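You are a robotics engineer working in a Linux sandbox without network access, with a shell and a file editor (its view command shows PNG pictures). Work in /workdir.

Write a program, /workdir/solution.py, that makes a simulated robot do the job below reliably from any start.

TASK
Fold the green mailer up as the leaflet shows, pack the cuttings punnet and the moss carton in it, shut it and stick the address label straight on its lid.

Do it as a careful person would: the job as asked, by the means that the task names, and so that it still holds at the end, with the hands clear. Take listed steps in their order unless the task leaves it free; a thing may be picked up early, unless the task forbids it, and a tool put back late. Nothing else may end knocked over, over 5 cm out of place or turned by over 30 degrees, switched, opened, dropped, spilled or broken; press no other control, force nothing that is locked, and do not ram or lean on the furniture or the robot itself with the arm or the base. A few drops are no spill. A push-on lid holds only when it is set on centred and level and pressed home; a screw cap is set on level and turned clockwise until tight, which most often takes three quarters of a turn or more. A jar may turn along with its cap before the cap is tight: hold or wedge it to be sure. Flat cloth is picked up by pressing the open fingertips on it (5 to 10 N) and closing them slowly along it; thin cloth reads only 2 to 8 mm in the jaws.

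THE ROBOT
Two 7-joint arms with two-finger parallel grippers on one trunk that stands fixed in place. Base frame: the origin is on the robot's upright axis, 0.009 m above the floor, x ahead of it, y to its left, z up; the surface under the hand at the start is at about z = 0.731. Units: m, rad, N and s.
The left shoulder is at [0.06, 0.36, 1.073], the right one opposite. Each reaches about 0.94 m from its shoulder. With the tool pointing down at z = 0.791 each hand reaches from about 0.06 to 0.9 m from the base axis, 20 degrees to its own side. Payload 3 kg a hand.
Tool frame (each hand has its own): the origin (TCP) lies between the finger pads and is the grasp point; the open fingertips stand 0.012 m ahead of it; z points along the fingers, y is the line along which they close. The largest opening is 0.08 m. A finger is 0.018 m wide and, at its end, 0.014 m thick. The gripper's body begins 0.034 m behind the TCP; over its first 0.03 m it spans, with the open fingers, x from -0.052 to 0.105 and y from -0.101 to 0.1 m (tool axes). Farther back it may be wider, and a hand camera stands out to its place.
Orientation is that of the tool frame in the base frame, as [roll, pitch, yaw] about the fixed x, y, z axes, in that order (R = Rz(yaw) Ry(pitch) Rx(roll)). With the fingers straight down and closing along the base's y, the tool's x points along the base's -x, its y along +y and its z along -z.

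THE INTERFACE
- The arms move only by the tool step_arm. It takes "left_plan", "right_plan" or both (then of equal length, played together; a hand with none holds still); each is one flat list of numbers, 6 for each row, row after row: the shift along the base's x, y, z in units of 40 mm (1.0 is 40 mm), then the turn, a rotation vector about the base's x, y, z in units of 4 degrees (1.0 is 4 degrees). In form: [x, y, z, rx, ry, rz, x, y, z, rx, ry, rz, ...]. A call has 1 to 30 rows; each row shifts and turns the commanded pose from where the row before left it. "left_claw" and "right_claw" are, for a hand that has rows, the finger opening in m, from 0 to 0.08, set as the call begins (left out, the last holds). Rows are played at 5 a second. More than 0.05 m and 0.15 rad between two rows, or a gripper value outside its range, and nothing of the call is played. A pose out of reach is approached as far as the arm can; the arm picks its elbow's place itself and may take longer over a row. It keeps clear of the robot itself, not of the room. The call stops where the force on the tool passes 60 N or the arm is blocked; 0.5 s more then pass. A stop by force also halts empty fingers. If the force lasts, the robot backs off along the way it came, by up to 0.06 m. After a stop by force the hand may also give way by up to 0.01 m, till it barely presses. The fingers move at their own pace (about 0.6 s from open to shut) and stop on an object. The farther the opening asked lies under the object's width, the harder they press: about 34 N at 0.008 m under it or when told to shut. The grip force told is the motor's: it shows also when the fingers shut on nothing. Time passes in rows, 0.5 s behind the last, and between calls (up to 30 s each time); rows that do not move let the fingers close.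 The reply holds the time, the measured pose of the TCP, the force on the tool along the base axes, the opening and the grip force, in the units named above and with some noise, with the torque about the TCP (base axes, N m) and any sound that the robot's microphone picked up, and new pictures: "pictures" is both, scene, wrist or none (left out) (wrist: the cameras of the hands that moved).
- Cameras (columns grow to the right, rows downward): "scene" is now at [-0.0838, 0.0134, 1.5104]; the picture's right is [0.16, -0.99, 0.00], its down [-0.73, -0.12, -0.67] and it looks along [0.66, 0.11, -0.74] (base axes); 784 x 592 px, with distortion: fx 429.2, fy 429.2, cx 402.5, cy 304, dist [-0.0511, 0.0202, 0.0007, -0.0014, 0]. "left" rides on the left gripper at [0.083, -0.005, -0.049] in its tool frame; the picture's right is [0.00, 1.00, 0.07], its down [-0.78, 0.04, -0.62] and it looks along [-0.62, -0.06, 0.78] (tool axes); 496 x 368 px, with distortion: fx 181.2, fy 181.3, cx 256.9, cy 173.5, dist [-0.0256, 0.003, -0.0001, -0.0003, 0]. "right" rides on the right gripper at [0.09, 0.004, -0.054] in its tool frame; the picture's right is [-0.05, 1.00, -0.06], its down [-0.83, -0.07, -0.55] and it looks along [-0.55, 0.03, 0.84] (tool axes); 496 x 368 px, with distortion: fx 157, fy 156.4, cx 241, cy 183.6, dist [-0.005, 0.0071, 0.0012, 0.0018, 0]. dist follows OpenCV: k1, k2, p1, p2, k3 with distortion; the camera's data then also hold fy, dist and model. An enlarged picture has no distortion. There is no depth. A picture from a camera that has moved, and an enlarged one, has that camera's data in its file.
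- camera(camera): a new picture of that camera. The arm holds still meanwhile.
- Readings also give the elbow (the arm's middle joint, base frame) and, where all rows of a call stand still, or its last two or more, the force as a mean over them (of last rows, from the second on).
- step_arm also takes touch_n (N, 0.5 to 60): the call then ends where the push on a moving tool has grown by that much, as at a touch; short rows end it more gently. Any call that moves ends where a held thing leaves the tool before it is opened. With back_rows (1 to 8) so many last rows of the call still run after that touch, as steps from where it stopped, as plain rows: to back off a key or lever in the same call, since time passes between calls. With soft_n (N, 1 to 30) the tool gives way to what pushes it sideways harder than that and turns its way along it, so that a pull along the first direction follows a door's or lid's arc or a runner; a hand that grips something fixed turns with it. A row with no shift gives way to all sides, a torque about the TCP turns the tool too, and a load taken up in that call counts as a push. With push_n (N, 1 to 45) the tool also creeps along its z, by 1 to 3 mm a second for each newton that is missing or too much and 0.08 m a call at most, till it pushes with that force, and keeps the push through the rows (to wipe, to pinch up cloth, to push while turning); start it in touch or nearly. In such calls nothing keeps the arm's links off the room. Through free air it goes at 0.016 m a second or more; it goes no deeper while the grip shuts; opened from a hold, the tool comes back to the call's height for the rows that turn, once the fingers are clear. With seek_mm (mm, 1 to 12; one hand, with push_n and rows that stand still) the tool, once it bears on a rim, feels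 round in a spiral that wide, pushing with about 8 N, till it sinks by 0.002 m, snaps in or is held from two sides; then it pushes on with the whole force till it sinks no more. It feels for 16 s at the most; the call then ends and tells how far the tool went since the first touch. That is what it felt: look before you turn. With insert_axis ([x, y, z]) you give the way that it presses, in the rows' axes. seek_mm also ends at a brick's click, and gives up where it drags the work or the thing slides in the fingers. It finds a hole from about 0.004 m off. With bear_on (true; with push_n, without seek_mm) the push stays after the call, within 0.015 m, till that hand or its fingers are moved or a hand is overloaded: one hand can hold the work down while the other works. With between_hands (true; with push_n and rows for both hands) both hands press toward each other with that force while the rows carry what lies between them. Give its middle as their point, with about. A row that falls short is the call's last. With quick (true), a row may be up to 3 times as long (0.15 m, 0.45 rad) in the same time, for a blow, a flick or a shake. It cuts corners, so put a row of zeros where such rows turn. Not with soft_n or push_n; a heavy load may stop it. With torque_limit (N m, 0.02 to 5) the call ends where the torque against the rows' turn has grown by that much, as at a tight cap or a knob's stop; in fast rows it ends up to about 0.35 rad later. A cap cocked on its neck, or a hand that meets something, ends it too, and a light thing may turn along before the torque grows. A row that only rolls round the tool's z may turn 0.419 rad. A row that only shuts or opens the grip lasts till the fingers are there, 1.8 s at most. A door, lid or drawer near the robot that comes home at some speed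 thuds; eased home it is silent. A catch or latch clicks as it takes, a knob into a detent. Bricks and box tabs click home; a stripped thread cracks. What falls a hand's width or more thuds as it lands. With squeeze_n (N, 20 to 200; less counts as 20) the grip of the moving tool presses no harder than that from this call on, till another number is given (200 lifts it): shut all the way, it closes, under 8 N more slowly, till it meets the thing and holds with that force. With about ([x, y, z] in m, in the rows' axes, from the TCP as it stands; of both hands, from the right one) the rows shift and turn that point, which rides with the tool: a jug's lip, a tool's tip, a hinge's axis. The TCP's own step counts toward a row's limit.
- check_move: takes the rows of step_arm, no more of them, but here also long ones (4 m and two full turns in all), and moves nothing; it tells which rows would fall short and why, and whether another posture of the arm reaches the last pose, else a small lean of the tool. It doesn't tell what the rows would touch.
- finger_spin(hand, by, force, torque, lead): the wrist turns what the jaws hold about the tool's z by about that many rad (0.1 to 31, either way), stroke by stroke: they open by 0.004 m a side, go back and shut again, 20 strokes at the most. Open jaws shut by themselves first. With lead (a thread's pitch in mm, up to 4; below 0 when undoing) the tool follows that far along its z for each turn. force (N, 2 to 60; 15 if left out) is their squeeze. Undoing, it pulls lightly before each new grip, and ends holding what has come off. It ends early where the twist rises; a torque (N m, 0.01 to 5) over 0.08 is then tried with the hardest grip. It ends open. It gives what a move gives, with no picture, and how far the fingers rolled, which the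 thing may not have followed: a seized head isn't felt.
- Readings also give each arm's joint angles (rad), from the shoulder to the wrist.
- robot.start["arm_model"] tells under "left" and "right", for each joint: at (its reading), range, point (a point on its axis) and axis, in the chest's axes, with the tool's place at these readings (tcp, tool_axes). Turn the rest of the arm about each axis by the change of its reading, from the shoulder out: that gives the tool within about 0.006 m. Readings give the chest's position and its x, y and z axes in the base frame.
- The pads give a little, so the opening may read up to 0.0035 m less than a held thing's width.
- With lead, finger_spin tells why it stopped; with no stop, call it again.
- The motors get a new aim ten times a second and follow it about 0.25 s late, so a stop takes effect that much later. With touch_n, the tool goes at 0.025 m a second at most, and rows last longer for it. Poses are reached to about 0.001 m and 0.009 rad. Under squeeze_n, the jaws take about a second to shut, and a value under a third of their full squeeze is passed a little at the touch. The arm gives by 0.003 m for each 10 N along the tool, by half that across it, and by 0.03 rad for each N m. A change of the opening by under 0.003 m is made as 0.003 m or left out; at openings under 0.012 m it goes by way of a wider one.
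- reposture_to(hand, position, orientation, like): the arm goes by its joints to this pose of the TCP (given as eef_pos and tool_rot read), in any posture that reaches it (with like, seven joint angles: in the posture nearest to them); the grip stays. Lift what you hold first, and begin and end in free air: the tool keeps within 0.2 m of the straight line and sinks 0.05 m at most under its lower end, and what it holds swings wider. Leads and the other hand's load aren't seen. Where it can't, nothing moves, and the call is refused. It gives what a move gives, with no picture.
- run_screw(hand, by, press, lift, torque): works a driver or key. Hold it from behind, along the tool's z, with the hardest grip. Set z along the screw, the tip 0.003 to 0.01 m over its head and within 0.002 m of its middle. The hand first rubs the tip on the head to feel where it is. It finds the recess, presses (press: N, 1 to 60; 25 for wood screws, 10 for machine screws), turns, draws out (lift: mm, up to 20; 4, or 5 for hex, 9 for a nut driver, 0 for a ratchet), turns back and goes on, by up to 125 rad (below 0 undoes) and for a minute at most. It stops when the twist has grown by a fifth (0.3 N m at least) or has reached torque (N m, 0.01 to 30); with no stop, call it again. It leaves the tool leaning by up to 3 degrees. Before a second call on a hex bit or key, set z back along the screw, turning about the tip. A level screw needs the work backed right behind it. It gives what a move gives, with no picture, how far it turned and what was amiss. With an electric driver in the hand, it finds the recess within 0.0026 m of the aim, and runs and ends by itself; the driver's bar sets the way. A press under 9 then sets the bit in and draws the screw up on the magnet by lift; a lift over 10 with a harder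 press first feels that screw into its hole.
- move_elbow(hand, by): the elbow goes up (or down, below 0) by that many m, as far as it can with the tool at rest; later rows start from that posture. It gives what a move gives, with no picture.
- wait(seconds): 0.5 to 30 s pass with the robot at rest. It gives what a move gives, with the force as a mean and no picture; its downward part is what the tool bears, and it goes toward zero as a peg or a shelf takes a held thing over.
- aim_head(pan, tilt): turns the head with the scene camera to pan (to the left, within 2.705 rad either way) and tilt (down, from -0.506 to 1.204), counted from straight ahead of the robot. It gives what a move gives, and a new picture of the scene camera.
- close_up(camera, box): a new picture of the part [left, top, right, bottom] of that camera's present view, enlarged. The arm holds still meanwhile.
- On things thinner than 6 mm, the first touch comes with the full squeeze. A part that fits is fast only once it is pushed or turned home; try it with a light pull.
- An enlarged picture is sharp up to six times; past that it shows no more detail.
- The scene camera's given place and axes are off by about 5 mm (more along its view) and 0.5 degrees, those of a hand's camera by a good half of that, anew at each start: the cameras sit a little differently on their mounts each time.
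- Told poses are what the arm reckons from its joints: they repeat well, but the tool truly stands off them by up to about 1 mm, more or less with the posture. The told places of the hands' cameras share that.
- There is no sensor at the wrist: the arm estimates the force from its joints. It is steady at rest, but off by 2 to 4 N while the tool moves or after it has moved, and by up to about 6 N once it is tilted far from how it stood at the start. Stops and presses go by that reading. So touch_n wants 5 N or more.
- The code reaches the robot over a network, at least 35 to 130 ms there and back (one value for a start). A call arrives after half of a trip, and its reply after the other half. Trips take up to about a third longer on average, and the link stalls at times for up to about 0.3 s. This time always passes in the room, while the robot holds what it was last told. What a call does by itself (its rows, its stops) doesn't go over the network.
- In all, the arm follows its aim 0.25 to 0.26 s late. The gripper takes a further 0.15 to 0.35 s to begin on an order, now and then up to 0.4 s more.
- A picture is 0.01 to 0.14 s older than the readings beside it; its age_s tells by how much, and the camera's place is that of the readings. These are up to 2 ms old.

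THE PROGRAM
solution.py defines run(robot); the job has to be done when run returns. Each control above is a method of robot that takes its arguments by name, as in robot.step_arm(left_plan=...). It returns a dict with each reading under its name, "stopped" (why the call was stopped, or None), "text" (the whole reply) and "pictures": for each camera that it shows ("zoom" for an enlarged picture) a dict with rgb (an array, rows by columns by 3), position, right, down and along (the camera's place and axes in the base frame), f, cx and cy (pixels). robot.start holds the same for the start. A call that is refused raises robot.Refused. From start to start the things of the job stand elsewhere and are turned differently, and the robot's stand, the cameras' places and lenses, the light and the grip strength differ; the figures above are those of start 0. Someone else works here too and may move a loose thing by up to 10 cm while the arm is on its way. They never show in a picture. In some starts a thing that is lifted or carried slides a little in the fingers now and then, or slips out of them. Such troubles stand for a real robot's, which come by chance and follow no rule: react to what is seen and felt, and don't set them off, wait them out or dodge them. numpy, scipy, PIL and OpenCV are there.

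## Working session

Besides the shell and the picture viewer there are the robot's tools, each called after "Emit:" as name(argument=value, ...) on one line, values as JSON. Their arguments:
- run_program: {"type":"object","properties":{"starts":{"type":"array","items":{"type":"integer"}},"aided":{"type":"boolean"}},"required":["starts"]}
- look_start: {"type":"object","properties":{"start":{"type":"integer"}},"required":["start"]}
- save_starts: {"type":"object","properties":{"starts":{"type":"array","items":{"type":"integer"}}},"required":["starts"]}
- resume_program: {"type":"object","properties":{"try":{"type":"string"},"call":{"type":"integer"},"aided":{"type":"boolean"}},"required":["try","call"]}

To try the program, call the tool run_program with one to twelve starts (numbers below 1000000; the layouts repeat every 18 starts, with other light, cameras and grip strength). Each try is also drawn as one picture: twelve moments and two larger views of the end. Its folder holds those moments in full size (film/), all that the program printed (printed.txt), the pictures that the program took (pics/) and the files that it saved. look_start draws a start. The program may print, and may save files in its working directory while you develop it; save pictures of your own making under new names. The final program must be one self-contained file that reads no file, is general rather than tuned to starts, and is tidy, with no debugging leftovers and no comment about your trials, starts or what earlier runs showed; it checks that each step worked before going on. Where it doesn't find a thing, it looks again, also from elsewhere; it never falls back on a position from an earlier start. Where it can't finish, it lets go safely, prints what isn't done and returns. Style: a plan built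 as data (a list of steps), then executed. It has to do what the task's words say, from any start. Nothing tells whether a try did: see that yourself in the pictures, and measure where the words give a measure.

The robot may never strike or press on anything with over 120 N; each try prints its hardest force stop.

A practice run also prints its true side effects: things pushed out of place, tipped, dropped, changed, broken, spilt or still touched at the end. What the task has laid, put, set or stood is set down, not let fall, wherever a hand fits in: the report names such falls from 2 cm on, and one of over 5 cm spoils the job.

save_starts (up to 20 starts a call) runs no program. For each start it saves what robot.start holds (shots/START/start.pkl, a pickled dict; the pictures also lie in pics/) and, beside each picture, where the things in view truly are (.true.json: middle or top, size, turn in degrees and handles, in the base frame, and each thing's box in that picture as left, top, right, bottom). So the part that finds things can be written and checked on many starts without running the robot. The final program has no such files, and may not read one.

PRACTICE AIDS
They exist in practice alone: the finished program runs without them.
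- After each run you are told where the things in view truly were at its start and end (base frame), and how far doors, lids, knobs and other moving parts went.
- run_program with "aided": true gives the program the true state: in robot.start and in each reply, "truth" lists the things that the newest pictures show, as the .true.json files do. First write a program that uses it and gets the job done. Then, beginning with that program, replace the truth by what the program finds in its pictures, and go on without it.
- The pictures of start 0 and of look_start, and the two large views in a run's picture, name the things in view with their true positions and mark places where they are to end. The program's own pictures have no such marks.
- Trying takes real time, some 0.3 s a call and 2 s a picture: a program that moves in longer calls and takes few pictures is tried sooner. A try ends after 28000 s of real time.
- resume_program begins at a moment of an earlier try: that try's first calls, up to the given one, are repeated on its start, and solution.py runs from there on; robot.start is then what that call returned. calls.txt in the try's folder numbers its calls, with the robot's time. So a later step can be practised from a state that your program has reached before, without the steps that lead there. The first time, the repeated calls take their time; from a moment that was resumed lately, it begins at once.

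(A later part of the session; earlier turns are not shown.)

```bash
cd /workdir && cat src/a_motion.py src/b_vision.py
```

```text
"""Fold the mailer, pack the punnet and the carton in it, shut it and label it.

Lengths are in mm and angles in degrees; the robot's own units appear only where it is called.
The mailer's frame has its origin under the middle of the base, x to the right and y toward the lid.
A hand's pose is the middle of its fingertips' ends, with the tool's axes.
"""
import heapq
import itertools
import re
from collections import namedtuple

import cv2
import numpy as np
from scipy import ndimage
from scipy.optimize import least_squares
from scipy.spatial.transform import Rotation

HANDS = ('left', 'right')
SIDE = {'left': -1, 'right': 1}
OTHER = {'left': 'right', 'right': 'left'}
ROLL_MIDDLE, ROLL_RANGE = {'left': 125, 'right': -100}, 120
TIP_AHEAD = 12.0
FAST, STEADY, SLOW = 220, 60, 15


class Trouble(Exception):
    """A step did not have the effect that it should have."""


# ---------------------------------------------------------------- geometry

def vec(*values):
    return np.array(values, float)


def unit(v):
    return np.asarray(v, float) / np.linalg.norm(v)


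def heading(angle):
    return vec(np.cos(np.radians(angle)), np.sin(np.radians(angle)))


def azimuth(v):
    return np.degrees(np.arctan2(v[1], v[0]))


def wrapped(angle, middle=0, period=360):
    return (angle - middle + period / 2) % period + middle - period / 2


def turn(axis, angle):
    return Rotation.from_euler(axis, angle, degrees=True).as_matrix()


def spin(vector):
    return cv2.Rodrigues(np.radians(vec(*vector)))[0]


def spin_of(matrix):
    return Rotation.from_matrix(matrix).as_rotvec(degrees=True)


def sweep(first, last, step=6):
    return np.linspace(first, last, int(abs(last - first) / step) + 2)


def tool(camera, lean_x=0, lean_y=0):
    """Axes of a tool that points down, its camera at this azimuth and its wrist leaning toward +x and +y."""
    return turn('x', -lean_y) @ turn('y', lean_x) @ turn('z', camera) @ np.diag([1.0, -1.0, -1.0])


def upright(hand, axes):
    """The same tool with its lean taken out, as far as the wrist can roll."""
    camera = azimuth(Rotation.align_vectors([[0, 0, -1]], [axes[:, 2]])[0].apply(axes[:, 0].copy()))
    return tool(ROLL_MIDDLE[hand] + np.clip(wrapped(camera - ROLL_MIDDLE[hand], -40 * SIDE[hand]), -ROLL_RANGE, ROLL_RANGE))


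def shifted(pose, by):
    return pose[0] + by, pose[1]


def raised(pose, by):
    return shifted(pose, vec(0, 0, by))


def backed(pose, by):
    return shifted(pose, -by * pose[1][:, 2])


class Frame:
    """A level frame."""

    def __init__(self, origin, yaw):
        self.origin, self.yaw = np.array(origin, float), float(yaw)
        self.axes = turn('z', self.yaw)

    def world(self, points):
        return self.origin + np.asarray(points, float) @ self.axes.T

    def local(self, points):
        return (np.asarray(points, float) - self.origin) @ self.axes

    def pose(self, x, y, z, axes):
        return self.world([x, y, z]), self.axes @ axes

    def moved(self, x=0, y=0, z=0, yaw=0):
        return Frame(self.world([x, y, z]), self.yaw + yaw)


# ---------------------------------------------------------------- the arms

class Arms:
    """Moves the hands through poses and keeps track of where they are aimed."""

    def __init__(self, robot, readings):
        self.robot, self.readings = robot, readings
        self.heard = ''
        self.resync()

    def resync(self):
        self.aim = {hand: self.pose(hand) for hand in HANDS}

    def pose(self, hand):
        axes = Rotation.from_euler('xyz', self.readings[hand + '_tool_rot']).as_matrix()
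        return 1000 * vec(*self.readings[hand + '_eef_pos']) + TIP_AHEAD * axes[:, 2], axes

    def force(self, hand):
        return vec(*self.readings[hand + '_force'])

    def opening(self, hand):
        return 1000 * self.readings[hand + '_opening']

    def wait(self, seconds):
        self.readings = self.robot.wait(seconds=seconds)

    def rows(self, paths, speed):
        """Cuts the hands' paths into rows, so that they pass their poses together."""
        poses = {hand: [self.aim[hand]] for hand in paths}
        for i in range(max(map(len, paths.values()))):
            legs = {}
            for hand, path in paths.items():
                (place, axes), goal = poses[hand][-1], path[min(i, len(path) - 1)]
                legs[hand] = place, axes, goal[0] - place, spin_of(goal[1] @ axes.T)
            count = max(max(np.linalg.norm(shift) / (speed / 5), np.linalg.norm(twist) / 8, 0.1)
                        for _, _, shift, twist in legs.values())
            for part in np.linspace(0, 1, int(np.ceil(count - 1e-6)) + 1)[1:]:
                for hand, (place, axes, shift, twist) in legs.items():
                    poses[hand].append((place + part * shift, spin(part * twist) @ axes))
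        return poses

    def move(self, paths, speed=FAST, jaws=None, carrying=False, **options):
        """Plays the paths. Tells whether a touch ended them; any stop also ends the other hand's press."""
        while any(paths.values()):
            poses = self.rows(paths, speed)
            call = {hand + '_claw': opening / 1000 for hand, opening in (jaws or {}).items()}
            for hand in paths:
                part = [backed(pose, TIP_AHEAD) for pose in poses[hand][:31]]
                call[hand + '_plan'] = [float(value) for a, b in zip(part, part[1:])
                                        for value in (*(b[0] - a[0]) / 40, *spin_of(b[1] @ a[1].T) / 4)]
            self.readings = self.robot.step_arm(**call, **options)
            self.aim.update({hand: poses[hand][:31][-1] for hand in paths})
            stop, text, played = self.readings['stopped'], self.readings['text'], 31
            self.heard += text + '\n'
            if stop:
                self.resync()
                if 'left the tool' in stop and not carrying:
                    row = re.search(r'row (\d+)', stop)
                    played = int(row.group(1)) if row else len(part) - 1
                elif 'touch_n' in options and 'limit' not in stop and 'left the tool' not in stop:
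                    return True
                else:
                    raise Trouble(stop)
            short = [hand for hand in paths if hand + ' hand out of reach' in text]
            if short:
                self.aim.update({hand: self.pose(hand) for hand in short})
                raise Trouble('a pose is out of reach for the %s hand' % short[0])
            paths = {hand: poses[hand][played:] for hand in paths}
        return False

    def go(self, hand, *path, speed=FAST, jaws=None, **options):
        return self.move({hand: path}, speed, None if jaws is None else {hand: jaws}, **options)

    def grip(self, hand, opening, **options):
        self.go(hand, *[self.aim[hand]] * 4, jaws=opening, **options)
        return self.opening(hand)

    def flight(self, hand, goal):
        """A straight path between upright poses on which the wrist rolls the way round that its joint allows."""
        ends = [np.r_[place, wrapped(azimuth(axes[:, 0]), ROLL_MIDDLE[hand])] for place, axes in (self.aim[hand], goal)]
        change = ends[1] - ends[0]
        count = int(max(np.linalg.norm(change[:3]) / 43, abs(change[3]) / 7.9)) + 2
        return [(end[:3], tool(end[3])) for end in np.linspace(*ends, count)[1:]]

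    def untwist(self, hand):
        """Brings the elbow back over the line from the shoulder to the hand, if it has wandered off."""
        joints = vec(*self.readings[hand + '_joint angles'])
        if abs(joints[2]) > 0.7 or abs(joints[4]) > 0.7:
            like = [joints[0] + joints[2], 0.2, 0, joints[3], 0, 0.7, joints[6] + joints[4]]
            place, axes = backed(self.aim[hand], TIP_AHEAD)
            self.readings = self.robot.reposture_to(hand=hand, position=(place / 1000).tolist(), like=like,
                                                    orientation=Rotation.from_matrix(axes).as_euler('xyz').tolist())
            self.aim[hand] = self.pose(hand)

    def touch_down(self, hand, depth):
        """Lowers the hand till it touches something, and gives its pose there."""
        if not self.go(hand, raised(self.aim[hand], -depth), speed=10, touch_n=6):
            raise Trouble('the %s hand felt nothing under it' % hand)
        return self.pose(hand)


# ---------------------------------------------------------------- the things

CARD = 3.0
HALF_DEPTH, HALF_LENGTH, WALL = 51.5, 88.0, 63.0
EAR_HINGE, WING_HINGE, LID, TUCK, SIDE_FLAP = 84.5, 76.0, 99.0, 57.5, 130.7


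def oblong(x0, x1, y0, y1):
    return vec((x0, y0), (x1, y0), (x1, y1), (x0, y1))


def disc(x, y, radius):
    return (x, y) + radius * heading(np.arange(0, 360, 30)).T


def along(outline, spacing):
    """Points spread along a closed outline, and the outline's direction at each."""
    points, ways = [], []
    for a, b in zip(outline, np.roll(outline, -1, axis=0)):
        count = int(np.linalg.norm(b - a) / spacing) + 1
        points += [a + (b - a) * (i + 0.5) / count for i in range(count)]
        ways += [unit(b - a)] * count
    return np.array(points), np.array(ways)


def level(points, z=0):
    return np.insert(np.asarray(points, float), 2, z, axis=-1)


def die_cut():
    """The flat mailer. Each panel has the panel it hangs on, a point and the axis of its crease, and its outline."""
    panels = {
        'base': (None, None, None, oblong(-88, 88, -51.5, 51.5)),
        'front wall': ('base', (0, -51.5), (-1, 0), oblong(-85.5, 85.5, -114.5, -51.5)),
        'back wall': ('base', (0, 51.5), (1, 0), oblong(-85.5, 85.5, 51.5, 114.5)),
        'lid': ('back wall', (0, 114.5), (1, 0), oblong(-78, 78, 114.5, 213.5)),
        'tuck flap': ('lid', (0, 213.5), (1, 0), vec((-73, 213.5), (73, 213.5), (73, 251), (67, 265), (53, 271),
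                                                     (-53, 271), (-67, 265), (-73, 251)))}
    ear = vec((85.5, 54.5), (128, 54.5), (132, 58.5), (132, 97), (108, 111.5), (85.5, 113))
    wing = vec((78, 117), (85, 118), (100, 125), (120, 144), (131, 160), (131, 189.5), (78, 208))
    inner = vec((158, -48.7), (218.7, -46.3), (218.7, 46.3), (158, 48.7))
    for end, side in SIDE.items():
        for name, parent, crease, outline in (('front ear', 'front wall', EAR_HINGE, ear * [1, -1]),
                                              ('back ear', 'back wall', EAR_HINGE, ear),
                                              ('outer wall', 'base', 88, oblong(88, 151, -53, 53)),
                                              ('wall top', end + ' outer wall', 151, oblong(151, 158, -49, 49)),
                                              ('inner wall', end + ' wall top', 158, inner),
                                              ('lid wing', 'lid', WING_HINGE, wing)):
            panels[end + ' ' + name] = parent, (side * crease, 0), (0, -side), outline * [side, 1]
    return panels


def folded(angles):
    """For each panel, the turn and the shift that take it from the flat mailer to where these creases put it."""
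    poses = {'base': (np.eye(3), vec(0, 0, CARD / 2))}
    for name, (parent, point, axis, _) in list(PANELS.items())[1:]:
        axes = poses[parent][0] @ spin(vec(*axis, 0) * angles[name])
        poses[name] = axes, poses[parent][1] + (poses[parent][0] - axes) @ vec(*point, 0)
    return poses


PANELS = die_cut()
RIMS = {name: along(panel[3], 7) for name, panel in PANELS.items()}

# A thing from above: its height, the height of its marks, the grain in which it is sought, its coloured shapes
# (the first is its outline), and the colour around it where that is not the table's.
Look = namedtuple('Look', 'height marks grain shapes ground', defaults=[None])
PRINT = [(oblong(-26, 26, -38, 38), (220, 215, 210)), (oblong(-21, 21, 25, 34), (130, 128, 125)),
         (oblong(-19, 19, -31, -14), (140, 138, 135))]
LOOKS = {
    'mailer': Look(CARD, CARD, 8, [(panel[3], (50, 100, 65)) for panel in PANELS.values()]),
    'punnet': Look(22, 11, 3, [(oblong(-57.5, 57.5, -23, 23), (145, 142, 140)), (disc(-37, 0, 14), (70, 100, 65)),
                               (disc(0, 0, 14), (85, 75, 95)), (disc(37, 0, 14), (90, 62, 62))]),
    'carton': Look(17, 17, 3, [(oblong(-50, 50, -20, 20), (170, 125, 90)), (oblong(-44, 44, -16, 16), (215, 205, 185)),
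                               (oblong(-38, 38, -2, 12), (95, 125, 90)), (oblong(-26, 26, -12, -6), (155, 145, 130))]),
    'feeder': Look(75, 75, 3, [(oblong(-60, 60, -14, 104), (55, 58, 68)), (oblong(-46, 46, -15, -7), (165, 165, 165)), *PRINT]),
    'label': Look(0, 0, 2, PRINT, vec(55, 70, 65))}
CAMERAS = ('scene', 'left', 'right')
MOUNT_LEEWAY = [7] * 3 + [0.7] * 3 + ([3.5] * 3 + [0.4] * 3) * 2
LIKENESS = 0.3
TABLE_THICKNESS = 25


# ---------------------------------------------------------------- seeing

class Picture:
    """A camera's picture. Its mount error is a shift and a turn in the camera's own axes."""

    def __init__(self, camera, data):
        self.camera, self.data = camera, data
        self.rgb = np.asarray(data['rgb'], np.float32)
        self.place = 1000 * vec(*data['position'])
        self.axes = vec(data['right'], data['down'], data['along'])
        red, green, blue = cv2.split(cv2.GaussianBlur(self.rgb, (0, 0), 0.6))
        self.green = (green - 0.7 * red - 0.3 * blue) / (green + 12)

    def project(self, points, error):
        data = self.data
        local = ((points - self.place) @ self.axes.T - error[:3]) @ spin(error[3:])
        x, y = np.moveaxis(np.clip(local[..., :2] / np.maximum(local[..., 2:], 1), -2.2, 2.2), -1, 0)
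        k1, k2, p1, p2, k3 = data.get('dist', np.zeros(5))
        r2 = x * x + y * y
        bulge = 1 + r2 * (k1 + r2 * (k2 + r2 * k3))
        x, y = x * bulge + 2 * p1 * x * y + p2 * (r2 + 2 * x * x), y * bulge + 2 * p2 * x * y + p1 * (r2 + 2 * y * y)
        return np.stack([data['cx'] + data['f'] * x, data['cy'] + data.get('fy', data['f']) * y], axis=-1)


def sample(image, pixels, beyond=0):
    return cv2.remap(image, pixels.astype(np.float32), None, cv2.INTER_LINEAR, borderValue=[beyond] * 4)


def grid(xs, ys):
    return np.stack(np.meshgrid(xs, ys), axis=-1)


def tones(rgb):
    """Brightness and two hues, on scales in which the light only adds a constant."""
    red, green, blue = np.moveaxis(np.log(rgb + 10), -1, 0)
    return np.stack([green, 2 * (green - red), 2 * (blue - green)], axis=-1).astype(np.float32)


def bareness(rgb, ground):
    """How well the hue matches the bare table's, from 0 to 1."""
    hue = tones(ground)[1:]
    return 1 - np.minimum(np.linalg.norm(tones(rgb)[..., 1:] - hue, axis=-1) / (0.1 + np.linalg.norm(hue) / 2), 1)


def paint(image, outline, colour):
    cv2.fillPoly(image, [np.round(16 * outline).astype(np.int32)], np.ravel(colour).tolist(), shift=4)


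def drawing(look, ground, grain):
    """How the thing should look on this ground, and where the drawing's first pixel lies in the thing's frame."""
    corners = np.vstack([outline for outline, _ in look.shapes])
    first = corners.min(axis=0) - 3 * look.grain
    width, height = ((corners.max(axis=0) + 3 * look.grain - first) / grain + 1).astype(int)
    image = np.full((3 * height, 3 * width, 3), ground, np.float32)
    light = ground.mean() / 130 if look.ground is None else 1
    for outline, colour in look.shapes:
        paint(image, 3 * (outline - first) / grain + 1, np.minimum(light * vec(*colour), 255))
    return cv2.GaussianBlur(image, (0, 0), 2)[1::3, 1::3], first


class Eyes:
    """Finds things in pictures, and learns how the cameras sit on their mounts."""

    def __init__(self, robot):
        self.robot = robot
        self.errors = {camera: np.zeros(6) for camera in CAMERAS}

    def take(self, camera):
        return Picture(camera, self.robot.camera(camera=camera)['pictures'][camera])

    def close_up(self, frame, radius):
        """An enlarged picture of the scene camera around this frame."""
        whole = self.take('scene')
        pixels = whole.project(frame.world(level(disc(0, 0, radius))), self.errors['scene'])
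        pixels = np.clip(pixels, 0, whole.green.shape[::-1]).astype(int)
        box = [*pixels.min(axis=0).tolist(), *pixels.max(axis=0).tolist()]
        return Picture('scene', self.robot.close_up(camera='scene', box=box)['pictures']['zoom'])

    def top_view(self, picture, frame, points, z=0):
        return sample(picture.rgb, picture.project(frame.world(level(points, z)), self.errors[picture.camera]))

    def ground(self, picture, near):
        """The table's colour around this place: it is the warmest that covers much of it."""
        around = self.top_view(picture, Frame(near, 0), grid(*[np.arange(-240, 240, 8)] * 2)).reshape(-1, 3)
        around = around[around.min(axis=1) > 0]
        if len(around) < 200:
            raise Trouble('the %s camera does not show the place' % picture.camera)
        warmth = around[:, 0] / around[:, 2]
        return np.median(around[warmth >= np.percentile(warmth, 65)], axis=0)

    def find(self, picture, name, area, extent):
        """The thing's frame, no farther than this (x, y) from the area's origin, or None where nothing looks like it."""
        look = LOOKS[name]
        ground = self.ground(picture, area.origin) if look.ground is None else look.ground

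        def match(template, first, grain, frame, span):
            ends = first + grain * (vec(*template.shape[1::-1]) - 0.5) + span
            points = grid(*[np.arange(a - span, b, grain) for a, b in zip(first, ends)])
            view = self.top_view(picture, frame, points, look.marks)
            view = tones(cv2.GaussianBlur(np.where(view > 0, view, ground), (0, 0), 0.6))
            view[::2] += 0.02
            scores = cv2.matchTemplate(view, tones(template), cv2.TM_CCOEFF_NORMED)
            places = frame.world(level(points[:scores.shape[0], :scores.shape[1]] - first))
            scores[(np.abs(area.local(places)[..., :2]) > extent).any(axis=2)] = -1
            return scores.max(), Frame(places.reshape(-1, 3)[scores.argmax()], frame.yaw)

        best = area
        for grain, span, turns in ((look.grain, np.hypot(*extent), np.arange(0, 360, 10)),
                                   (look.grain / 3, 14, np.arange(-7, 8))):
            template, first = drawing(look, ground, grain)
            score, best = max((match(template, first, grain, best.moved(yaw=by), span) for by in turns),
                              key=lambda found: found[0])
        best.score = score
        return best if score > LIKENESS else None

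    def faces(self, picture, box, angles):
        """For each panel, the height of the face that the camera sees, and that face's outline in the picture."""
        eye, faces = box.local(picture.place), {}
        for name, (axes, shift) in folded(angles).items():
            z = np.sign((eye - shift) @ axes[:, 2]) * CARD / 2
            corners = box.world(level(PANELS[name][3], z) @ axes.T + shift)
            faces[name] = z, picture.project(corners, self.errors[picture.camera])
        return faces

    def shadow(self, picture, faces, scale):
        mask = np.zeros(scale * np.array(picture.green.shape), np.uint8)
        for _, outline in faces.values():
            paint(mask, scale * outline, 255)
        return mask

    def cover(self, pictures, box, angles):
        """How much green the mailer would cover if it stood and were folded like this, less what else it would."""
        masks = [self.shadow(picture, self.faces(picture, box, angles), 1) > 0 for picture in pictures]
        return sum(np.clip(picture.green[mask] - 0.12, -0.06, 0.12).sum() for picture, mask in zip(pictures, masks))

    def edges(self, picture, box, angles, reach):
        """Pairs points of the mailer's expected contour with the nearest places where the green ends."""
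        faces, poses, error = self.faces(picture, box, angles), folded(angles), self.errors[picture.camera]
        mask, steps, pairs = self.shadow(picture, faces, 3), np.arange(-reach - 2, reach + 2.1, 0.25), {}
        for name, (z, outline) in faces.items():
            (points, ways), (axes, shift) = RIMS[name], poses[name]
            pixels, ahead = (picture.project(box.world(level(p, z) @ axes.T + shift), error) for p in (points, points + ways))
            out = (ahead - pixels)[:, ::-1] * [1, -1] * np.sign(cv2.contourArea(outline.astype(np.float32), True))
            out /= np.linalg.norm(out, axis=1, keepdims=True) + 1e-9
            covered = sample(mask, 3 * (pixels[:, None] + vec(-2.5, 1, 2, 4)[:, None] * out[:, None])) > 127
            green = sample(picture.green, pixels[:, None] + steps[:, None] * out[:, None], np.nan)
            inner, outer = green[:, :-16], green[:, 16:]
            fall = np.where((inner > 0.15) & (outer < 0.13), green[:, 5:-11] - green[:, 11:-5], 0)
            peak = np.argmax(fall * (1 - 0.4 * (steps[8:-8] / reach) ** 4), axis=1)
            good = covered[:, 0] & ~covered[:, 1:].any(axis=1) & (fall.max(axis=1) > 0.05)
            if good.any():
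                pairs[name] = level(points[good], z), (pixels + steps[8 + peak, None] * out)[good], out[good]
        return pairs

    def fit(self, pictures, box, angles, leeway, calibrate=False):
        """Fits the mailer's frame and creases to its contour; leeway tells how far x, y, z, yaw and creases may be off.

        Gives the frame, the angles and the share of the contour points seen that agree with them.
        """
        creases, errors = [name for name in angles if name in leeway], dict(self.errors)
        spread = vec(*leeway['frame'], *(leeway[name] for name in creases), *(MOUNT_LEEWAY if calibrate else []))

        def moved(change):
            change = change * spread
            if calibrate:
                self.errors = {c: errors[c] + by for c, by in zip(CAMERAS, change[-18:].reshape(3, 6))}
            return box.moved(*change[:4]), {**angles, **{name: angles[name] + by for name, by in zip(creases, change[4:])}}

        def misses(change, found):
            frame, bends = moved(change)
            poses, parts = folded(bends), [[]]
            for picture, pairs in zip(pictures, found):
                if pairs:
                    points = np.vstack([pair[0] @ poses[name][0].T + poses[name][1] for name, pair in pairs.items()])
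                    pixels, out = (np.vstack([pair[i] for pair in pairs.values()]) for i in (1, 2))
                    parts.append(((picture.project(frame.world(points), self.errors[picture.camera]) - pixels) * out).sum(axis=1))
            return np.concatenate(parts)

        def costs(change, found, scale):
            miss = misses(change, found)
            return np.r_[np.sign(miss) * np.sqrt(np.log1p((miss / scale) ** 2)), change]

        change = np.zeros(len(spread))
        for reach in (10, 6, 3, 2):
            found = [self.edges(picture, *moved(change), reach) for picture in pictures]
            change = least_squares(costs, change, args=(found, reach / 3), max_nfev=8).x
        left = np.abs(misses(change, [self.edges(picture, *moved(change), 10) for picture in pictures]))
        return (*moved(change), np.sum(left < 1.2) / (len(left) + 40))

    def table(self, picture, near):
        """The frame of the table's front left corner, from the lines along which its hue begins."""
        ground = self.ground(picture, near)

        def beginning(frame, points, places):
            view = self.top_view(picture, frame, points)
            match = bareness(view, ground) * np.minimum(view[..., 0] / ground[0], 0.8) ** 2
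            hidden = ndimage.maximum_filter((view.min(axis=2) <= 0) | (view[..., 1] > 1.2 * view[..., 0]), (9, 1))
            rise = np.ma.diff(np.ma.array(match, mask=hidden), axis=0).filled(0).mean(axis=1)
            return (*max(zip(ndimage.gaussian_filter1d(rise, 2), places)), frame.yaw)

        frame = Frame(near, -90)
        for ys, turns in ((np.arange(-420, 0, 3), np.arange(-30, 30)), (np.arange(-30, 30), np.arange(-2, 2, 0.2))):
            points = grid(np.arange(-150, 750, 6), ys)
            _, front, yaw = max(beginning(frame.moved(yaw=by), points, ys) for by in turns)
            frame = Frame(frame.origin, yaw).moved(0, front)
        xs, eye = np.arange(-480, -60, 3), frame.local(picture.place)
        left = beginning(frame, grid(xs, np.arange(50, 450, 6)).swapaxes(0, 1), xs)[1]
        return frame.moved(left, -TABLE_THICKNESS * eye[1] / eye[2])
```

```bash
cd /workdir && cat src/c_bench.py src/d_job.py
```

```text
# ---------------------------------------------------------------- room on the table

def rim(*outlines):
    return np.vstack([along(outline, 12)[0] for outline in outlines])


def gap(a, b):
    return np.linalg.norm((a.origin - b.origin)[:2])


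# Seen from above: the body of an upright hand, and how far the folding reaches low down and at the feeder's height.
HAND_BODY = rim(oblong(-23, 23, -102, 102), oblong(-52, 105, -15, 15))
LOW_REACH = [oblong(-275, 272, -60, 60), oblong(-145, 145, -130, 285)]
HIGH_REACH = rim(oblong(0, 243, -141, 141), oblong(0, 282, -60, 60), oblong(0, 355, -80, -5), oblong(-135, 135, 0, 275))


class Bench:
    """A map of the table, in the frame of its front left corner, with all that is not bare top or a thing of the job."""

    FIRST, GRAIN = vec(-300, -300), 3

    def __init__(self, eyes, picture, frame, things):
        self.frame = frame
        points = self.FIRST + self.GRAIN * grid(np.arange(520), np.arange(320))
        view = cv2.GaussianBlur(eyes.top_view(picture, frame, points), (0, 0), 1)
        ground, eye = eyes.ground(picture, frame.world([600, 200, 0])), frame.local(picture.place)
        odd = (bareness(view, ground) < 0.4) | (view[..., 1] < 0.55 * ground[1])
        self.clutter = (odd & (points > (15, 10)).all(axis=2)).astype(np.uint8)
        self.clutter[(points < 200).all(axis=2)] = 0
        known = np.zeros_like(self.clutter)
        for name, place in things.items():
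            for outline, _ in LOOKS[name].shapes:
                foot = frame.local(place.world(level(outline)))
                top = eye + (foot - eye) * eye[2] / (eye[2] - LOOKS[name].height)
                paint(known, cv2.convexHull(self.cells(frame, np.vstack([foot, top])[:, :2]))[:, 0], 1)
        self.clutter[ndimage.distance_transform_edt(known == 0) < 22 / self.GRAIN] = 0
        self.clutter = cv2.morphologyEx(self.clutter, cv2.MORPH_OPEN, np.ones((4, 4)))

    def cells(self, frame, points):
        return ((self.frame.local(frame.world(level(points)))[:, :2] - self.FIRST) / self.GRAIN).astype(np.float32)

    def inset(self, frame, points):
        """How far each of these points lies within the table's front and left edges."""
        return self.frame.local(frame.world(level(points)))[:, :2].min(axis=1)

    def clearance(self, shapes):
        """A function that tells how far points of a frame are from the clutter and from these (frame, outline) shapes."""
        mask = self.clutter.copy()
        for frame, outline in shapes:
            paint(mask, self.cells(frame, outline), 1)
        distance = self.GRAIN * (ndimage.distance_transform_edt(mask == 0) - ndimage.distance_transform_edt(mask))
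        return lambda frame, points: sample(distance, self.cells(frame, points)[None]).min()


def route(start, toll, remaining, step, twist):
    """The cheapest chain of frames from this one to one where nothing remains; toll tells what passing a frame costs."""
    queue, seen = [(0, 0, [(0, 0, 0)])], {(0, 0, 0)}

    def frame(cell):
        return start.moved(step * cell[0], step * cell[1], 0, twist * cell[2])

    while len(seen) < 40000:
        _, cost, chain = heapq.heappop(queue)
        if remaining(frame(chain[-1])) <= 0:
            return [frame(cell) for cell in chain]
        for move in itertools.product((-1, 0, 1), repeat=3):
            cell = tuple(a + b for a, b in zip(chain[-1], move))
            if cell not in seen:
                seen.add(cell)
                total = cost + step * np.linalg.norm(move) * (1 + toll(frame(cell)))
                heapq.heappush(queue, (total + remaining(frame(cell)), total, chain + [cell]))
    raise Trouble('there is no room on the table')


# ---------------------------------------------------------------- the state of the job

FINGER = 13.3
FRONT = -90
LEFT_SHOULDER, RIGHT_SHOULDER = Frame([60, 360, 1073], 0), Frame([60, -360, 1073], 0)
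WITHIN_REACH = Frame([560, 0, 735], 0), (340, 640)


def outward(hand):
    """The azimuth of the mailer's end on this hand's side."""
    return 90 - 90 * SIDE[hand]


class Job:
    """What is known of the table, of the things on it, of the mailer's creases and of how a hand holds the mailer."""

    def __init__(self, robot):
        self.robot, self.arms, self.eyes = robot, Arms(robot, robot.start), Eyes(robot)
        self.box = self.bench = self.station = self.packing = self.hold = None
        self.angles = dict.fromkeys(list(PANELS)[1:], 0.0)
        self.places, self.packed = {}, []

    def shapes(self, *names):
        return [(self.places[name], outline) for name in names if name not in self.packed for outline, _ in LOOKS[name].shapes]

    def park(self, hand, camera=None, jaws=None):
        """Takes the hand up and out to its own side of the mailer, upright, and rolls it there for what it does next."""
        arms, box = self.arms, self.box
        x, y, z = box.local(arms.aim[hand][0])
        out = box.world([SIDE[hand] * max(SIDE[hand] * x, 250), y, max(z, 150)]), upright(hand, arms.aim[hand][1])
        arms.go(hand, raised(arms.aim[hand], max(0, 110 - z)), out)
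        goal = box.pose(SIDE[hand] * 250, 0, 150, tool(outward(hand) if camera is None else camera))
        arms.go(hand, *arms.flight(hand, goal), jaws=jaws)
        arms.untwist(hand)

    def stand_aside(self, *hands):
        """Lifts the hands out of each other's way and out of the scene camera's view of the table."""
        for hand in hands:
            place, axes = self.arms.aim[hand]
            self.arms.go(hand, (vec(*place[:2], max(place[2], 1000)), upright(hand, axes)))
            self.arms.go(hand, *self.arms.flight(hand, (vec(500, -SIDE[hand] * 440, 1110), tool(180))), jaws=80)
            self.arms.untwist(hand)

    def let_go(self, hand):
        """Opens the fingers if they may be on the card, and draws them back."""
        arms = self.arms
        if 1 < arms.opening(hand) < 20:
            arms.grip(hand, 30)
        clear = raised(arms.pose(hand), 5)
        arms.go(hand, clear, backed(clear, 42), speed=STEADY)

    def take_hold(self, how=None, hand=None):
        """Has this hand hold the mailer in this way, or no hand at all."""
        if self.hold and self.hold != (how, hand):
            holder, self.hold = self.hold[1], None
            self.let_go(holder)
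        if how and not self.hold:
            how(self, hand)
            self.hold = how, hand

    def views(self, area):
        """Pictures of the area: from the head as it stands, from the head turned to it, and from a hand above it."""
        yield self.eyes.take('scene')
        x, y, z = area.origin - self.eyes.take('scene').place
        self.robot.aim_head(pan=float(np.arctan2(y, x)), tilt=float(min(np.arctan2(-z, np.hypot(x, y)), 1.2)))
        yield self.eyes.take('scene')
        hand = 'left' if area.origin[1] >= 0 else 'right'
        self.stand_aside(*HANDS)
        self.arms.go(hand, *self.arms.flight(hand, (area.origin + [-60, 0, 330], tool(180))))
        picture = self.eyes.take(hand)
        self.stand_aside(hand)
        yield picture

    def search(self, name, area, extent):
        for picture in self.views(area):
            place = self.eyes.find(picture, name, area, extent)
            if place:
                return place
        raise Trouble('the %s is nowhere to be seen' % name)

    def search_table(self, name):
        self.places[name] = self.search(name, self.bench.frame.moved(600, 180), (400, 175))

    def look(self, worked=None):
        """Measures the mailer's place and creases; worked gives the range in which to seek creases that were just bent."""
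        eyes, pictures = self.eyes, [self.eyes.take(camera) for camera in CAMERAS]
        box, angles = self.box, dict(self.angles)
        for stride in (0, 20):
            for step in (stride, stride / 2, stride / 4) if stride else ():
                for moves in (grid(*[np.arange(-6, 7) * step] * 2).reshape(-1, 2), np.outer(np.arange(-6, 7), [0, 0, 0, step / 3])):
                    box = max((box.moved(*move) for move in moves), key=lambda frame: eyes.cover(pictures, frame, angles))
            for crease, ends in 2 * list((worked or {}).items()):
                angles[crease] = max(sweep(*ends, 5), key=lambda angle: eyes.cover(pictures, box, {**angles, crease: angle}))
            leeway = {'frame': (6, 6, 0.01, 3), **{crease: 1.5 + abs(angle) / 30 for crease, angle in angles.items()}}
            *fitted, agreement = eyes.fit(pictures, box, angles, leeway)
            if agreement > 0.4:
                self.box, self.angles = fitted
                return
        raise Trouble('the mailer does not look as it should')

    def check(self, crease, least, most=180):
        if not least <= self.angles[crease] <= most:
            raise Trouble('the %s stands at %.0f degrees' % (crease, self.angles[crease]))


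# ---------------------------------------------------------------- getting ready

ITEMS = ('punnet', 'carton')
BLANK = rim(*[panel[3] for panel in PANELS.values()])
OPEN_BOX = [oblong(-92, 92, -56, 56), oblong(-82, 82, 0, 175)]
OPEN_FINGERS = rim(oblong(-11, 11, -54, 54))


def survey(job):
    """Finds the mailer, feels the table's height through it, and maps the table with what stands on it."""
    arms, eyes = job.arms, job.eyes
    job.stand_aside(*HANDS)
    box = job.search('mailer', *WITHIN_REACH)
    pictures = [eyes.take('scene')]
    box, _, _ = eyes.fit(pictures, box, job.angles, {'frame': (20, 20, 5, 3)})
    for camera in (215, 35):
        arms.go('left', *arms.flight('left', (box.world([0, 30, 170]), tool(camera))))
        pictures.append(eyes.take('left'))
    box, _, _ = eyes.fit(pictures, box, job.angles, {'frame': (20, 20, 15, 3)})
    arms.go('left', (box.world([0, 30, 18]), tool(camera)), jaws=40)
    box = Frame([*box.origin[:2], arms.touch_down('left', 35)[0][2] - CARD], box.yaw)
    job.stand_aside('left')
    job.box, _, agreement = eyes.fit(pictures, box, job.angles, {'frame': (10, 10, 0.01, 2)}, calibrate=True)
    if agreement < 0.5:
        raise Trouble('the pictures of the flat mailer do not agree')
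    table = eyes.table(pictures[0], job.box.world([0, 40, 0]))
    job.places = {name: job.search(name, table.moved(650, 180), (350, 175)) for name in ('feeder', *ITEMS)}
    job.bench = Bench(eyes, eyes.take('scene'), table, {'mailer': job.box, **job.places})


def choose_places(job):
    """Picks where to fold, with the front wall over the table's edge, and where to pack, within the right hand's reach."""
    bench = job.bench
    high, low = bench.clearance(job.shapes('feeder')), bench.clearance(job.shapes('feeder', *ITEMS))
    presses, low_reach, open_box = oblong(-162, 162, -42, 42), rim(*LOW_REACH), rim(*OPEN_BOX)

    def merit(frame):
        overhang = 114.5 - bench.inset(frame, [(62, 0)])[0]
        cramp = min(gap(frame.moved(x, -45), LEFT_SHOULDER) for x in (-70, -160, -250))
        stretch = gap(frame.moved(80, -20), RIGHT_SHOULDER)
        musts = high(frame, HIGH_REACH) - 12, bench.inset(frame, presses).min() - 16, overhang - 24, 775 - stretch
        return (10 * np.minimum(musts, 0).sum() + 2 * min(cramp, 320) + 0.4 * min(low(frame, low_reach), 8)
                - 0.3 * max(stretch, 590) - abs(frame.yaw - bench.frame.yaw) - 0.5 * abs(overhang - 38))

    job.station = job.packing = max((bench.frame.moved(x, y, 0, yaw) for x in range(165, 340, 5)
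                                     for y in range(64, 104, 4) for yaw in range(-10, 6, 2)), key=merit)
    while gap(job.packing, RIGHT_SHOULDER) > 690:
        further = job.packing.moved(5)
        if high(further, open_box) < 15 or bench.inset(further, OPEN_BOX[0]).min() < -15:
            break
        job.packing = further


def best_grip(room, place, rolls, offsets):
    """Where on a thing (x, y, z, yaw in its frame) the right hand has most room for its body; the first roll is preferred."""
    def merit(grip):
        hand = place.moved(*grip)
        strain = abs(hand.yaw - ROLL_MIDDLE['right'])
        return (min(room(hand, HAND_BODY), 16) - abs(grip[0]) / 5 - abs(wrapped(grip[3] - rolls[0], 0, 180)) / 10
                - strain / 100 - 10 * max(0, strain - ROLL_RANGE))

    return max(((x, 0, 0, wrapped(place.yaw + roll + flip, ROLL_MIDDLE['right']) - place.yaw)
                for x in offsets for roll in rolls for flip in (0, 180)), key=merit)


def grasp_frame(room, place):
    return place.moved(*best_grip(room, place, [0], range(-20, 21, 5)))


def hover(job, name, over):
    """Brings the right hand above the thing till its camera shows the thing there; over gives the hand's frame."""
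    arms = job.arms
    for _ in range(5):
        expected = job.places[name]
        above = over(expected).pose(0, 0, 100, tool(0))
        arms.go('right', raised(arms.aim['right'], max(0, above[0][2] - arms.aim['right'][0][2])), jaws=76)
        arms.go('right', *arms.flight('right', above))
        found = job.eyes.find(job.eyes.take('right'), name, expected, (120, 120))
        if found is None:
            job.stand_aside('right')
            job.search_table(name)
        else:
            job.places[name] = Frame(found.origin, wrapped(found.yaw, expected.yaw, 180))
            if gap(found, expected) < 15:
                return job.places[name]
    raise Trouble('the %s is not where it was seen' % name)


def slide(job, hand, frames, height, press, jaws):
    """Presses the open fingertips on a flat thing of this height and takes it along the table through these frames."""
    arms, room = job.arms, job.bench.clearance(job.shapes('feeder'))

    def touching(frame):
        """Close by the feeder, the hand leans away from it."""
        lean = np.interp(room(frame, HAND_BODY), [-8, 4], [-18, 0]) * np.sign(frame.local(job.places['feeder'].origin)[0])
        return frame.pose(0, 0, height + 9 * abs(heading(lean)[1]), tool(0, lean))

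    poses = [touching(frame) for frame in frames]
    arms.go(hand, *arms.flight(hand, frames[0].pose(0, 0, 120, tool(0))), raised(poses[0], 40), raised(poses[0], 8), jaws=jaws)
    depth = poses[0][0][2] - arms.touch_down(hand, 20)[0][2] + press
    arms.go(hand, raised(poses[0], -depth), speed=SLOW)
    arms.go(hand, *[raised(pose, -depth) for pose in poses], speed=STEADY)
    arms.go(hand, raised(poses[-1], 40), speed=STEADY)
    arms.go(hand, frames[-1].pose(0, 0, 130, tool(0)))


def make_room(job, name):
    """Slides the thing to the nearest place that is out of the folding's way and open to the hand."""
    bench, outline = job.bench, rim(LOOKS[name].shapes[0][0])
    others, box = job.shapes('feeder', *(set(ITEMS) - {name})), [(job.packing, part) for part in OPEN_BOX]
    high_now, high_later = bench.clearance(job.shapes('feeder')), bench.clearance(job.shapes('feeder') + box)
    low_now = bench.clearance(others + [(job.box, panel[3]) for panel in PANELS.values()])
    low_later, beside = bench.clearance(others + box + [(job.station, part) for part in LOW_REACH]), bench.clearance(others)

    def room(place):
        grasp = grasp_frame(high_later, place)
        return min(high_later(grasp, HAND_BODY) - 6, beside(grasp, OPEN_FINGERS), low_later(place, outline),
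                   bench.inset(place, outline).min() + 10)

    def pressing(place):
        return best_grip(high_now, place, [90, 0], [0])

    def toll(place, grip):
        hand = place.moved(*grip)
        tight = min(low_now(place, outline), high_now(hand, HAND_BODY), bench.inset(place, outline).min() + 10)
        return max(0, 10 - tight) + max(0, abs(hand.yaw - ROLL_MIDDLE['right']) - ROLL_RANGE)

    for _ in range(4):
        if room(job.places[name]) >= 0:
            return
        start = hover(job, name, lambda place: place.moved(*pressing(place)))
        grip = pressing(start)
        places = route(start, lambda place: toll(place, grip), lambda place: 10 - room(place), 10, 5)
        jaws = 56 if abs(heading(grip[3])[1]) > 0.5 else 14
        slide(job, 'right', [place.moved(*grip) for place in places], LOOKS[name].height, 3, jaws)
        job.places[name] = places[-1]
        hover(job, name, lambda place: place.moved(*pressing(place)))
    raise Trouble('the %s does not slide out of the way' % name)


def bring_to_edge(job):
    """Turns and slides the flat mailer to the folding place, stroke by stroke, pressing on one of its outer walls."""
    arms, bench, station = job.arms, job.bench, job.station
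    high, low = bench.clearance(job.shapes('feeder')), bench.clearance(job.shapes('feeder', *ITEMS))

    def off(frame):
        return np.hypot(gap(frame, station), 2.5 * wrapped(frame.yaw - station.yaw))

    def toll(frame, grip):
        hand = frame.moved(*grip)
        tight = min(low(frame, BLANK), high(hand, HAND_BODY) - 5, bench.inset(hand, OPEN_FINGERS).min())
        return max(0, 15 - tight) + max(0, -30 - bench.inset(frame, BLANK).min()) / 50

    job.stand_aside('right')
    for _ in range(8):
        box, by = job.box, wrapped(station.yaw - job.box.yaw)
        if off(box) < 6:
            return
        x = min((-120, 120), key=lambda wall: abs(bench.frame.local(box.world([wall, 0, 0]))[1] - 160) + wall / 20)
        grip = x, 0, 0, wrapped(box.yaw, ROLL_MIDDLE['left'] - np.clip(by / 2, -30, 30), 180) - box.yaw
        arms.go('left', *arms.flight('left', box.moved(*grip).pose(0, 0, 130, tool(0))))
        job.look()
        if gap(job.box, box) > 8:
            continue
        places = route(box, lambda frame: toll(frame, grip), lambda frame: 1.3 * (off(frame) - 18), 15, 6)
        hands = [place.moved(*grip) for place in (*places, Frame(station.origin, wrapped(station.yaw, places[-1].yaw)))]
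        hands = list(itertools.takewhile(lambda hand: abs(hand.yaw - ROLL_MIDDLE['left']) <= ROLL_RANGE, hands))
        slide(job, 'left', hands, CARD, 6, 72)
        job.box = hands[-1].moved(yaw=-grip[3]).moved(-x)
        job.look()
    raise Trouble('the flat mailer does not follow the fingers')


def tune_cameras(job):
    """Measures how the cameras sit, from views of the flat mailer at the folding place."""
    arms, eyes, pictures = job.arms, job.eyes, []
    for camera in (35, 125, 215):
        arms.go('left', *arms.flight('left', (job.box.world([0, 30, 150]), tool(camera))), jaws=80)
        pictures.append(eyes.take('left'))
    job.stand_aside('left')
    pictures.append(eyes.take('scene'))
    for hand, camera in (('left', None), ('right', FRONT), ('right', None)):
        job.park(hand, camera)
        pictures.append(eyes.take(hand))
    errors = dict(eyes.errors)
    box, _, agreement = eyes.fit(pictures, job.box, job.angles, {'frame': (10, 10, 0.01, 2)}, calibrate=True)
    if agreement < 0.6:
        eyes.errors = errors
        raise Trouble('the pictures of the flat mailer do not agree')
    job.box = box
```

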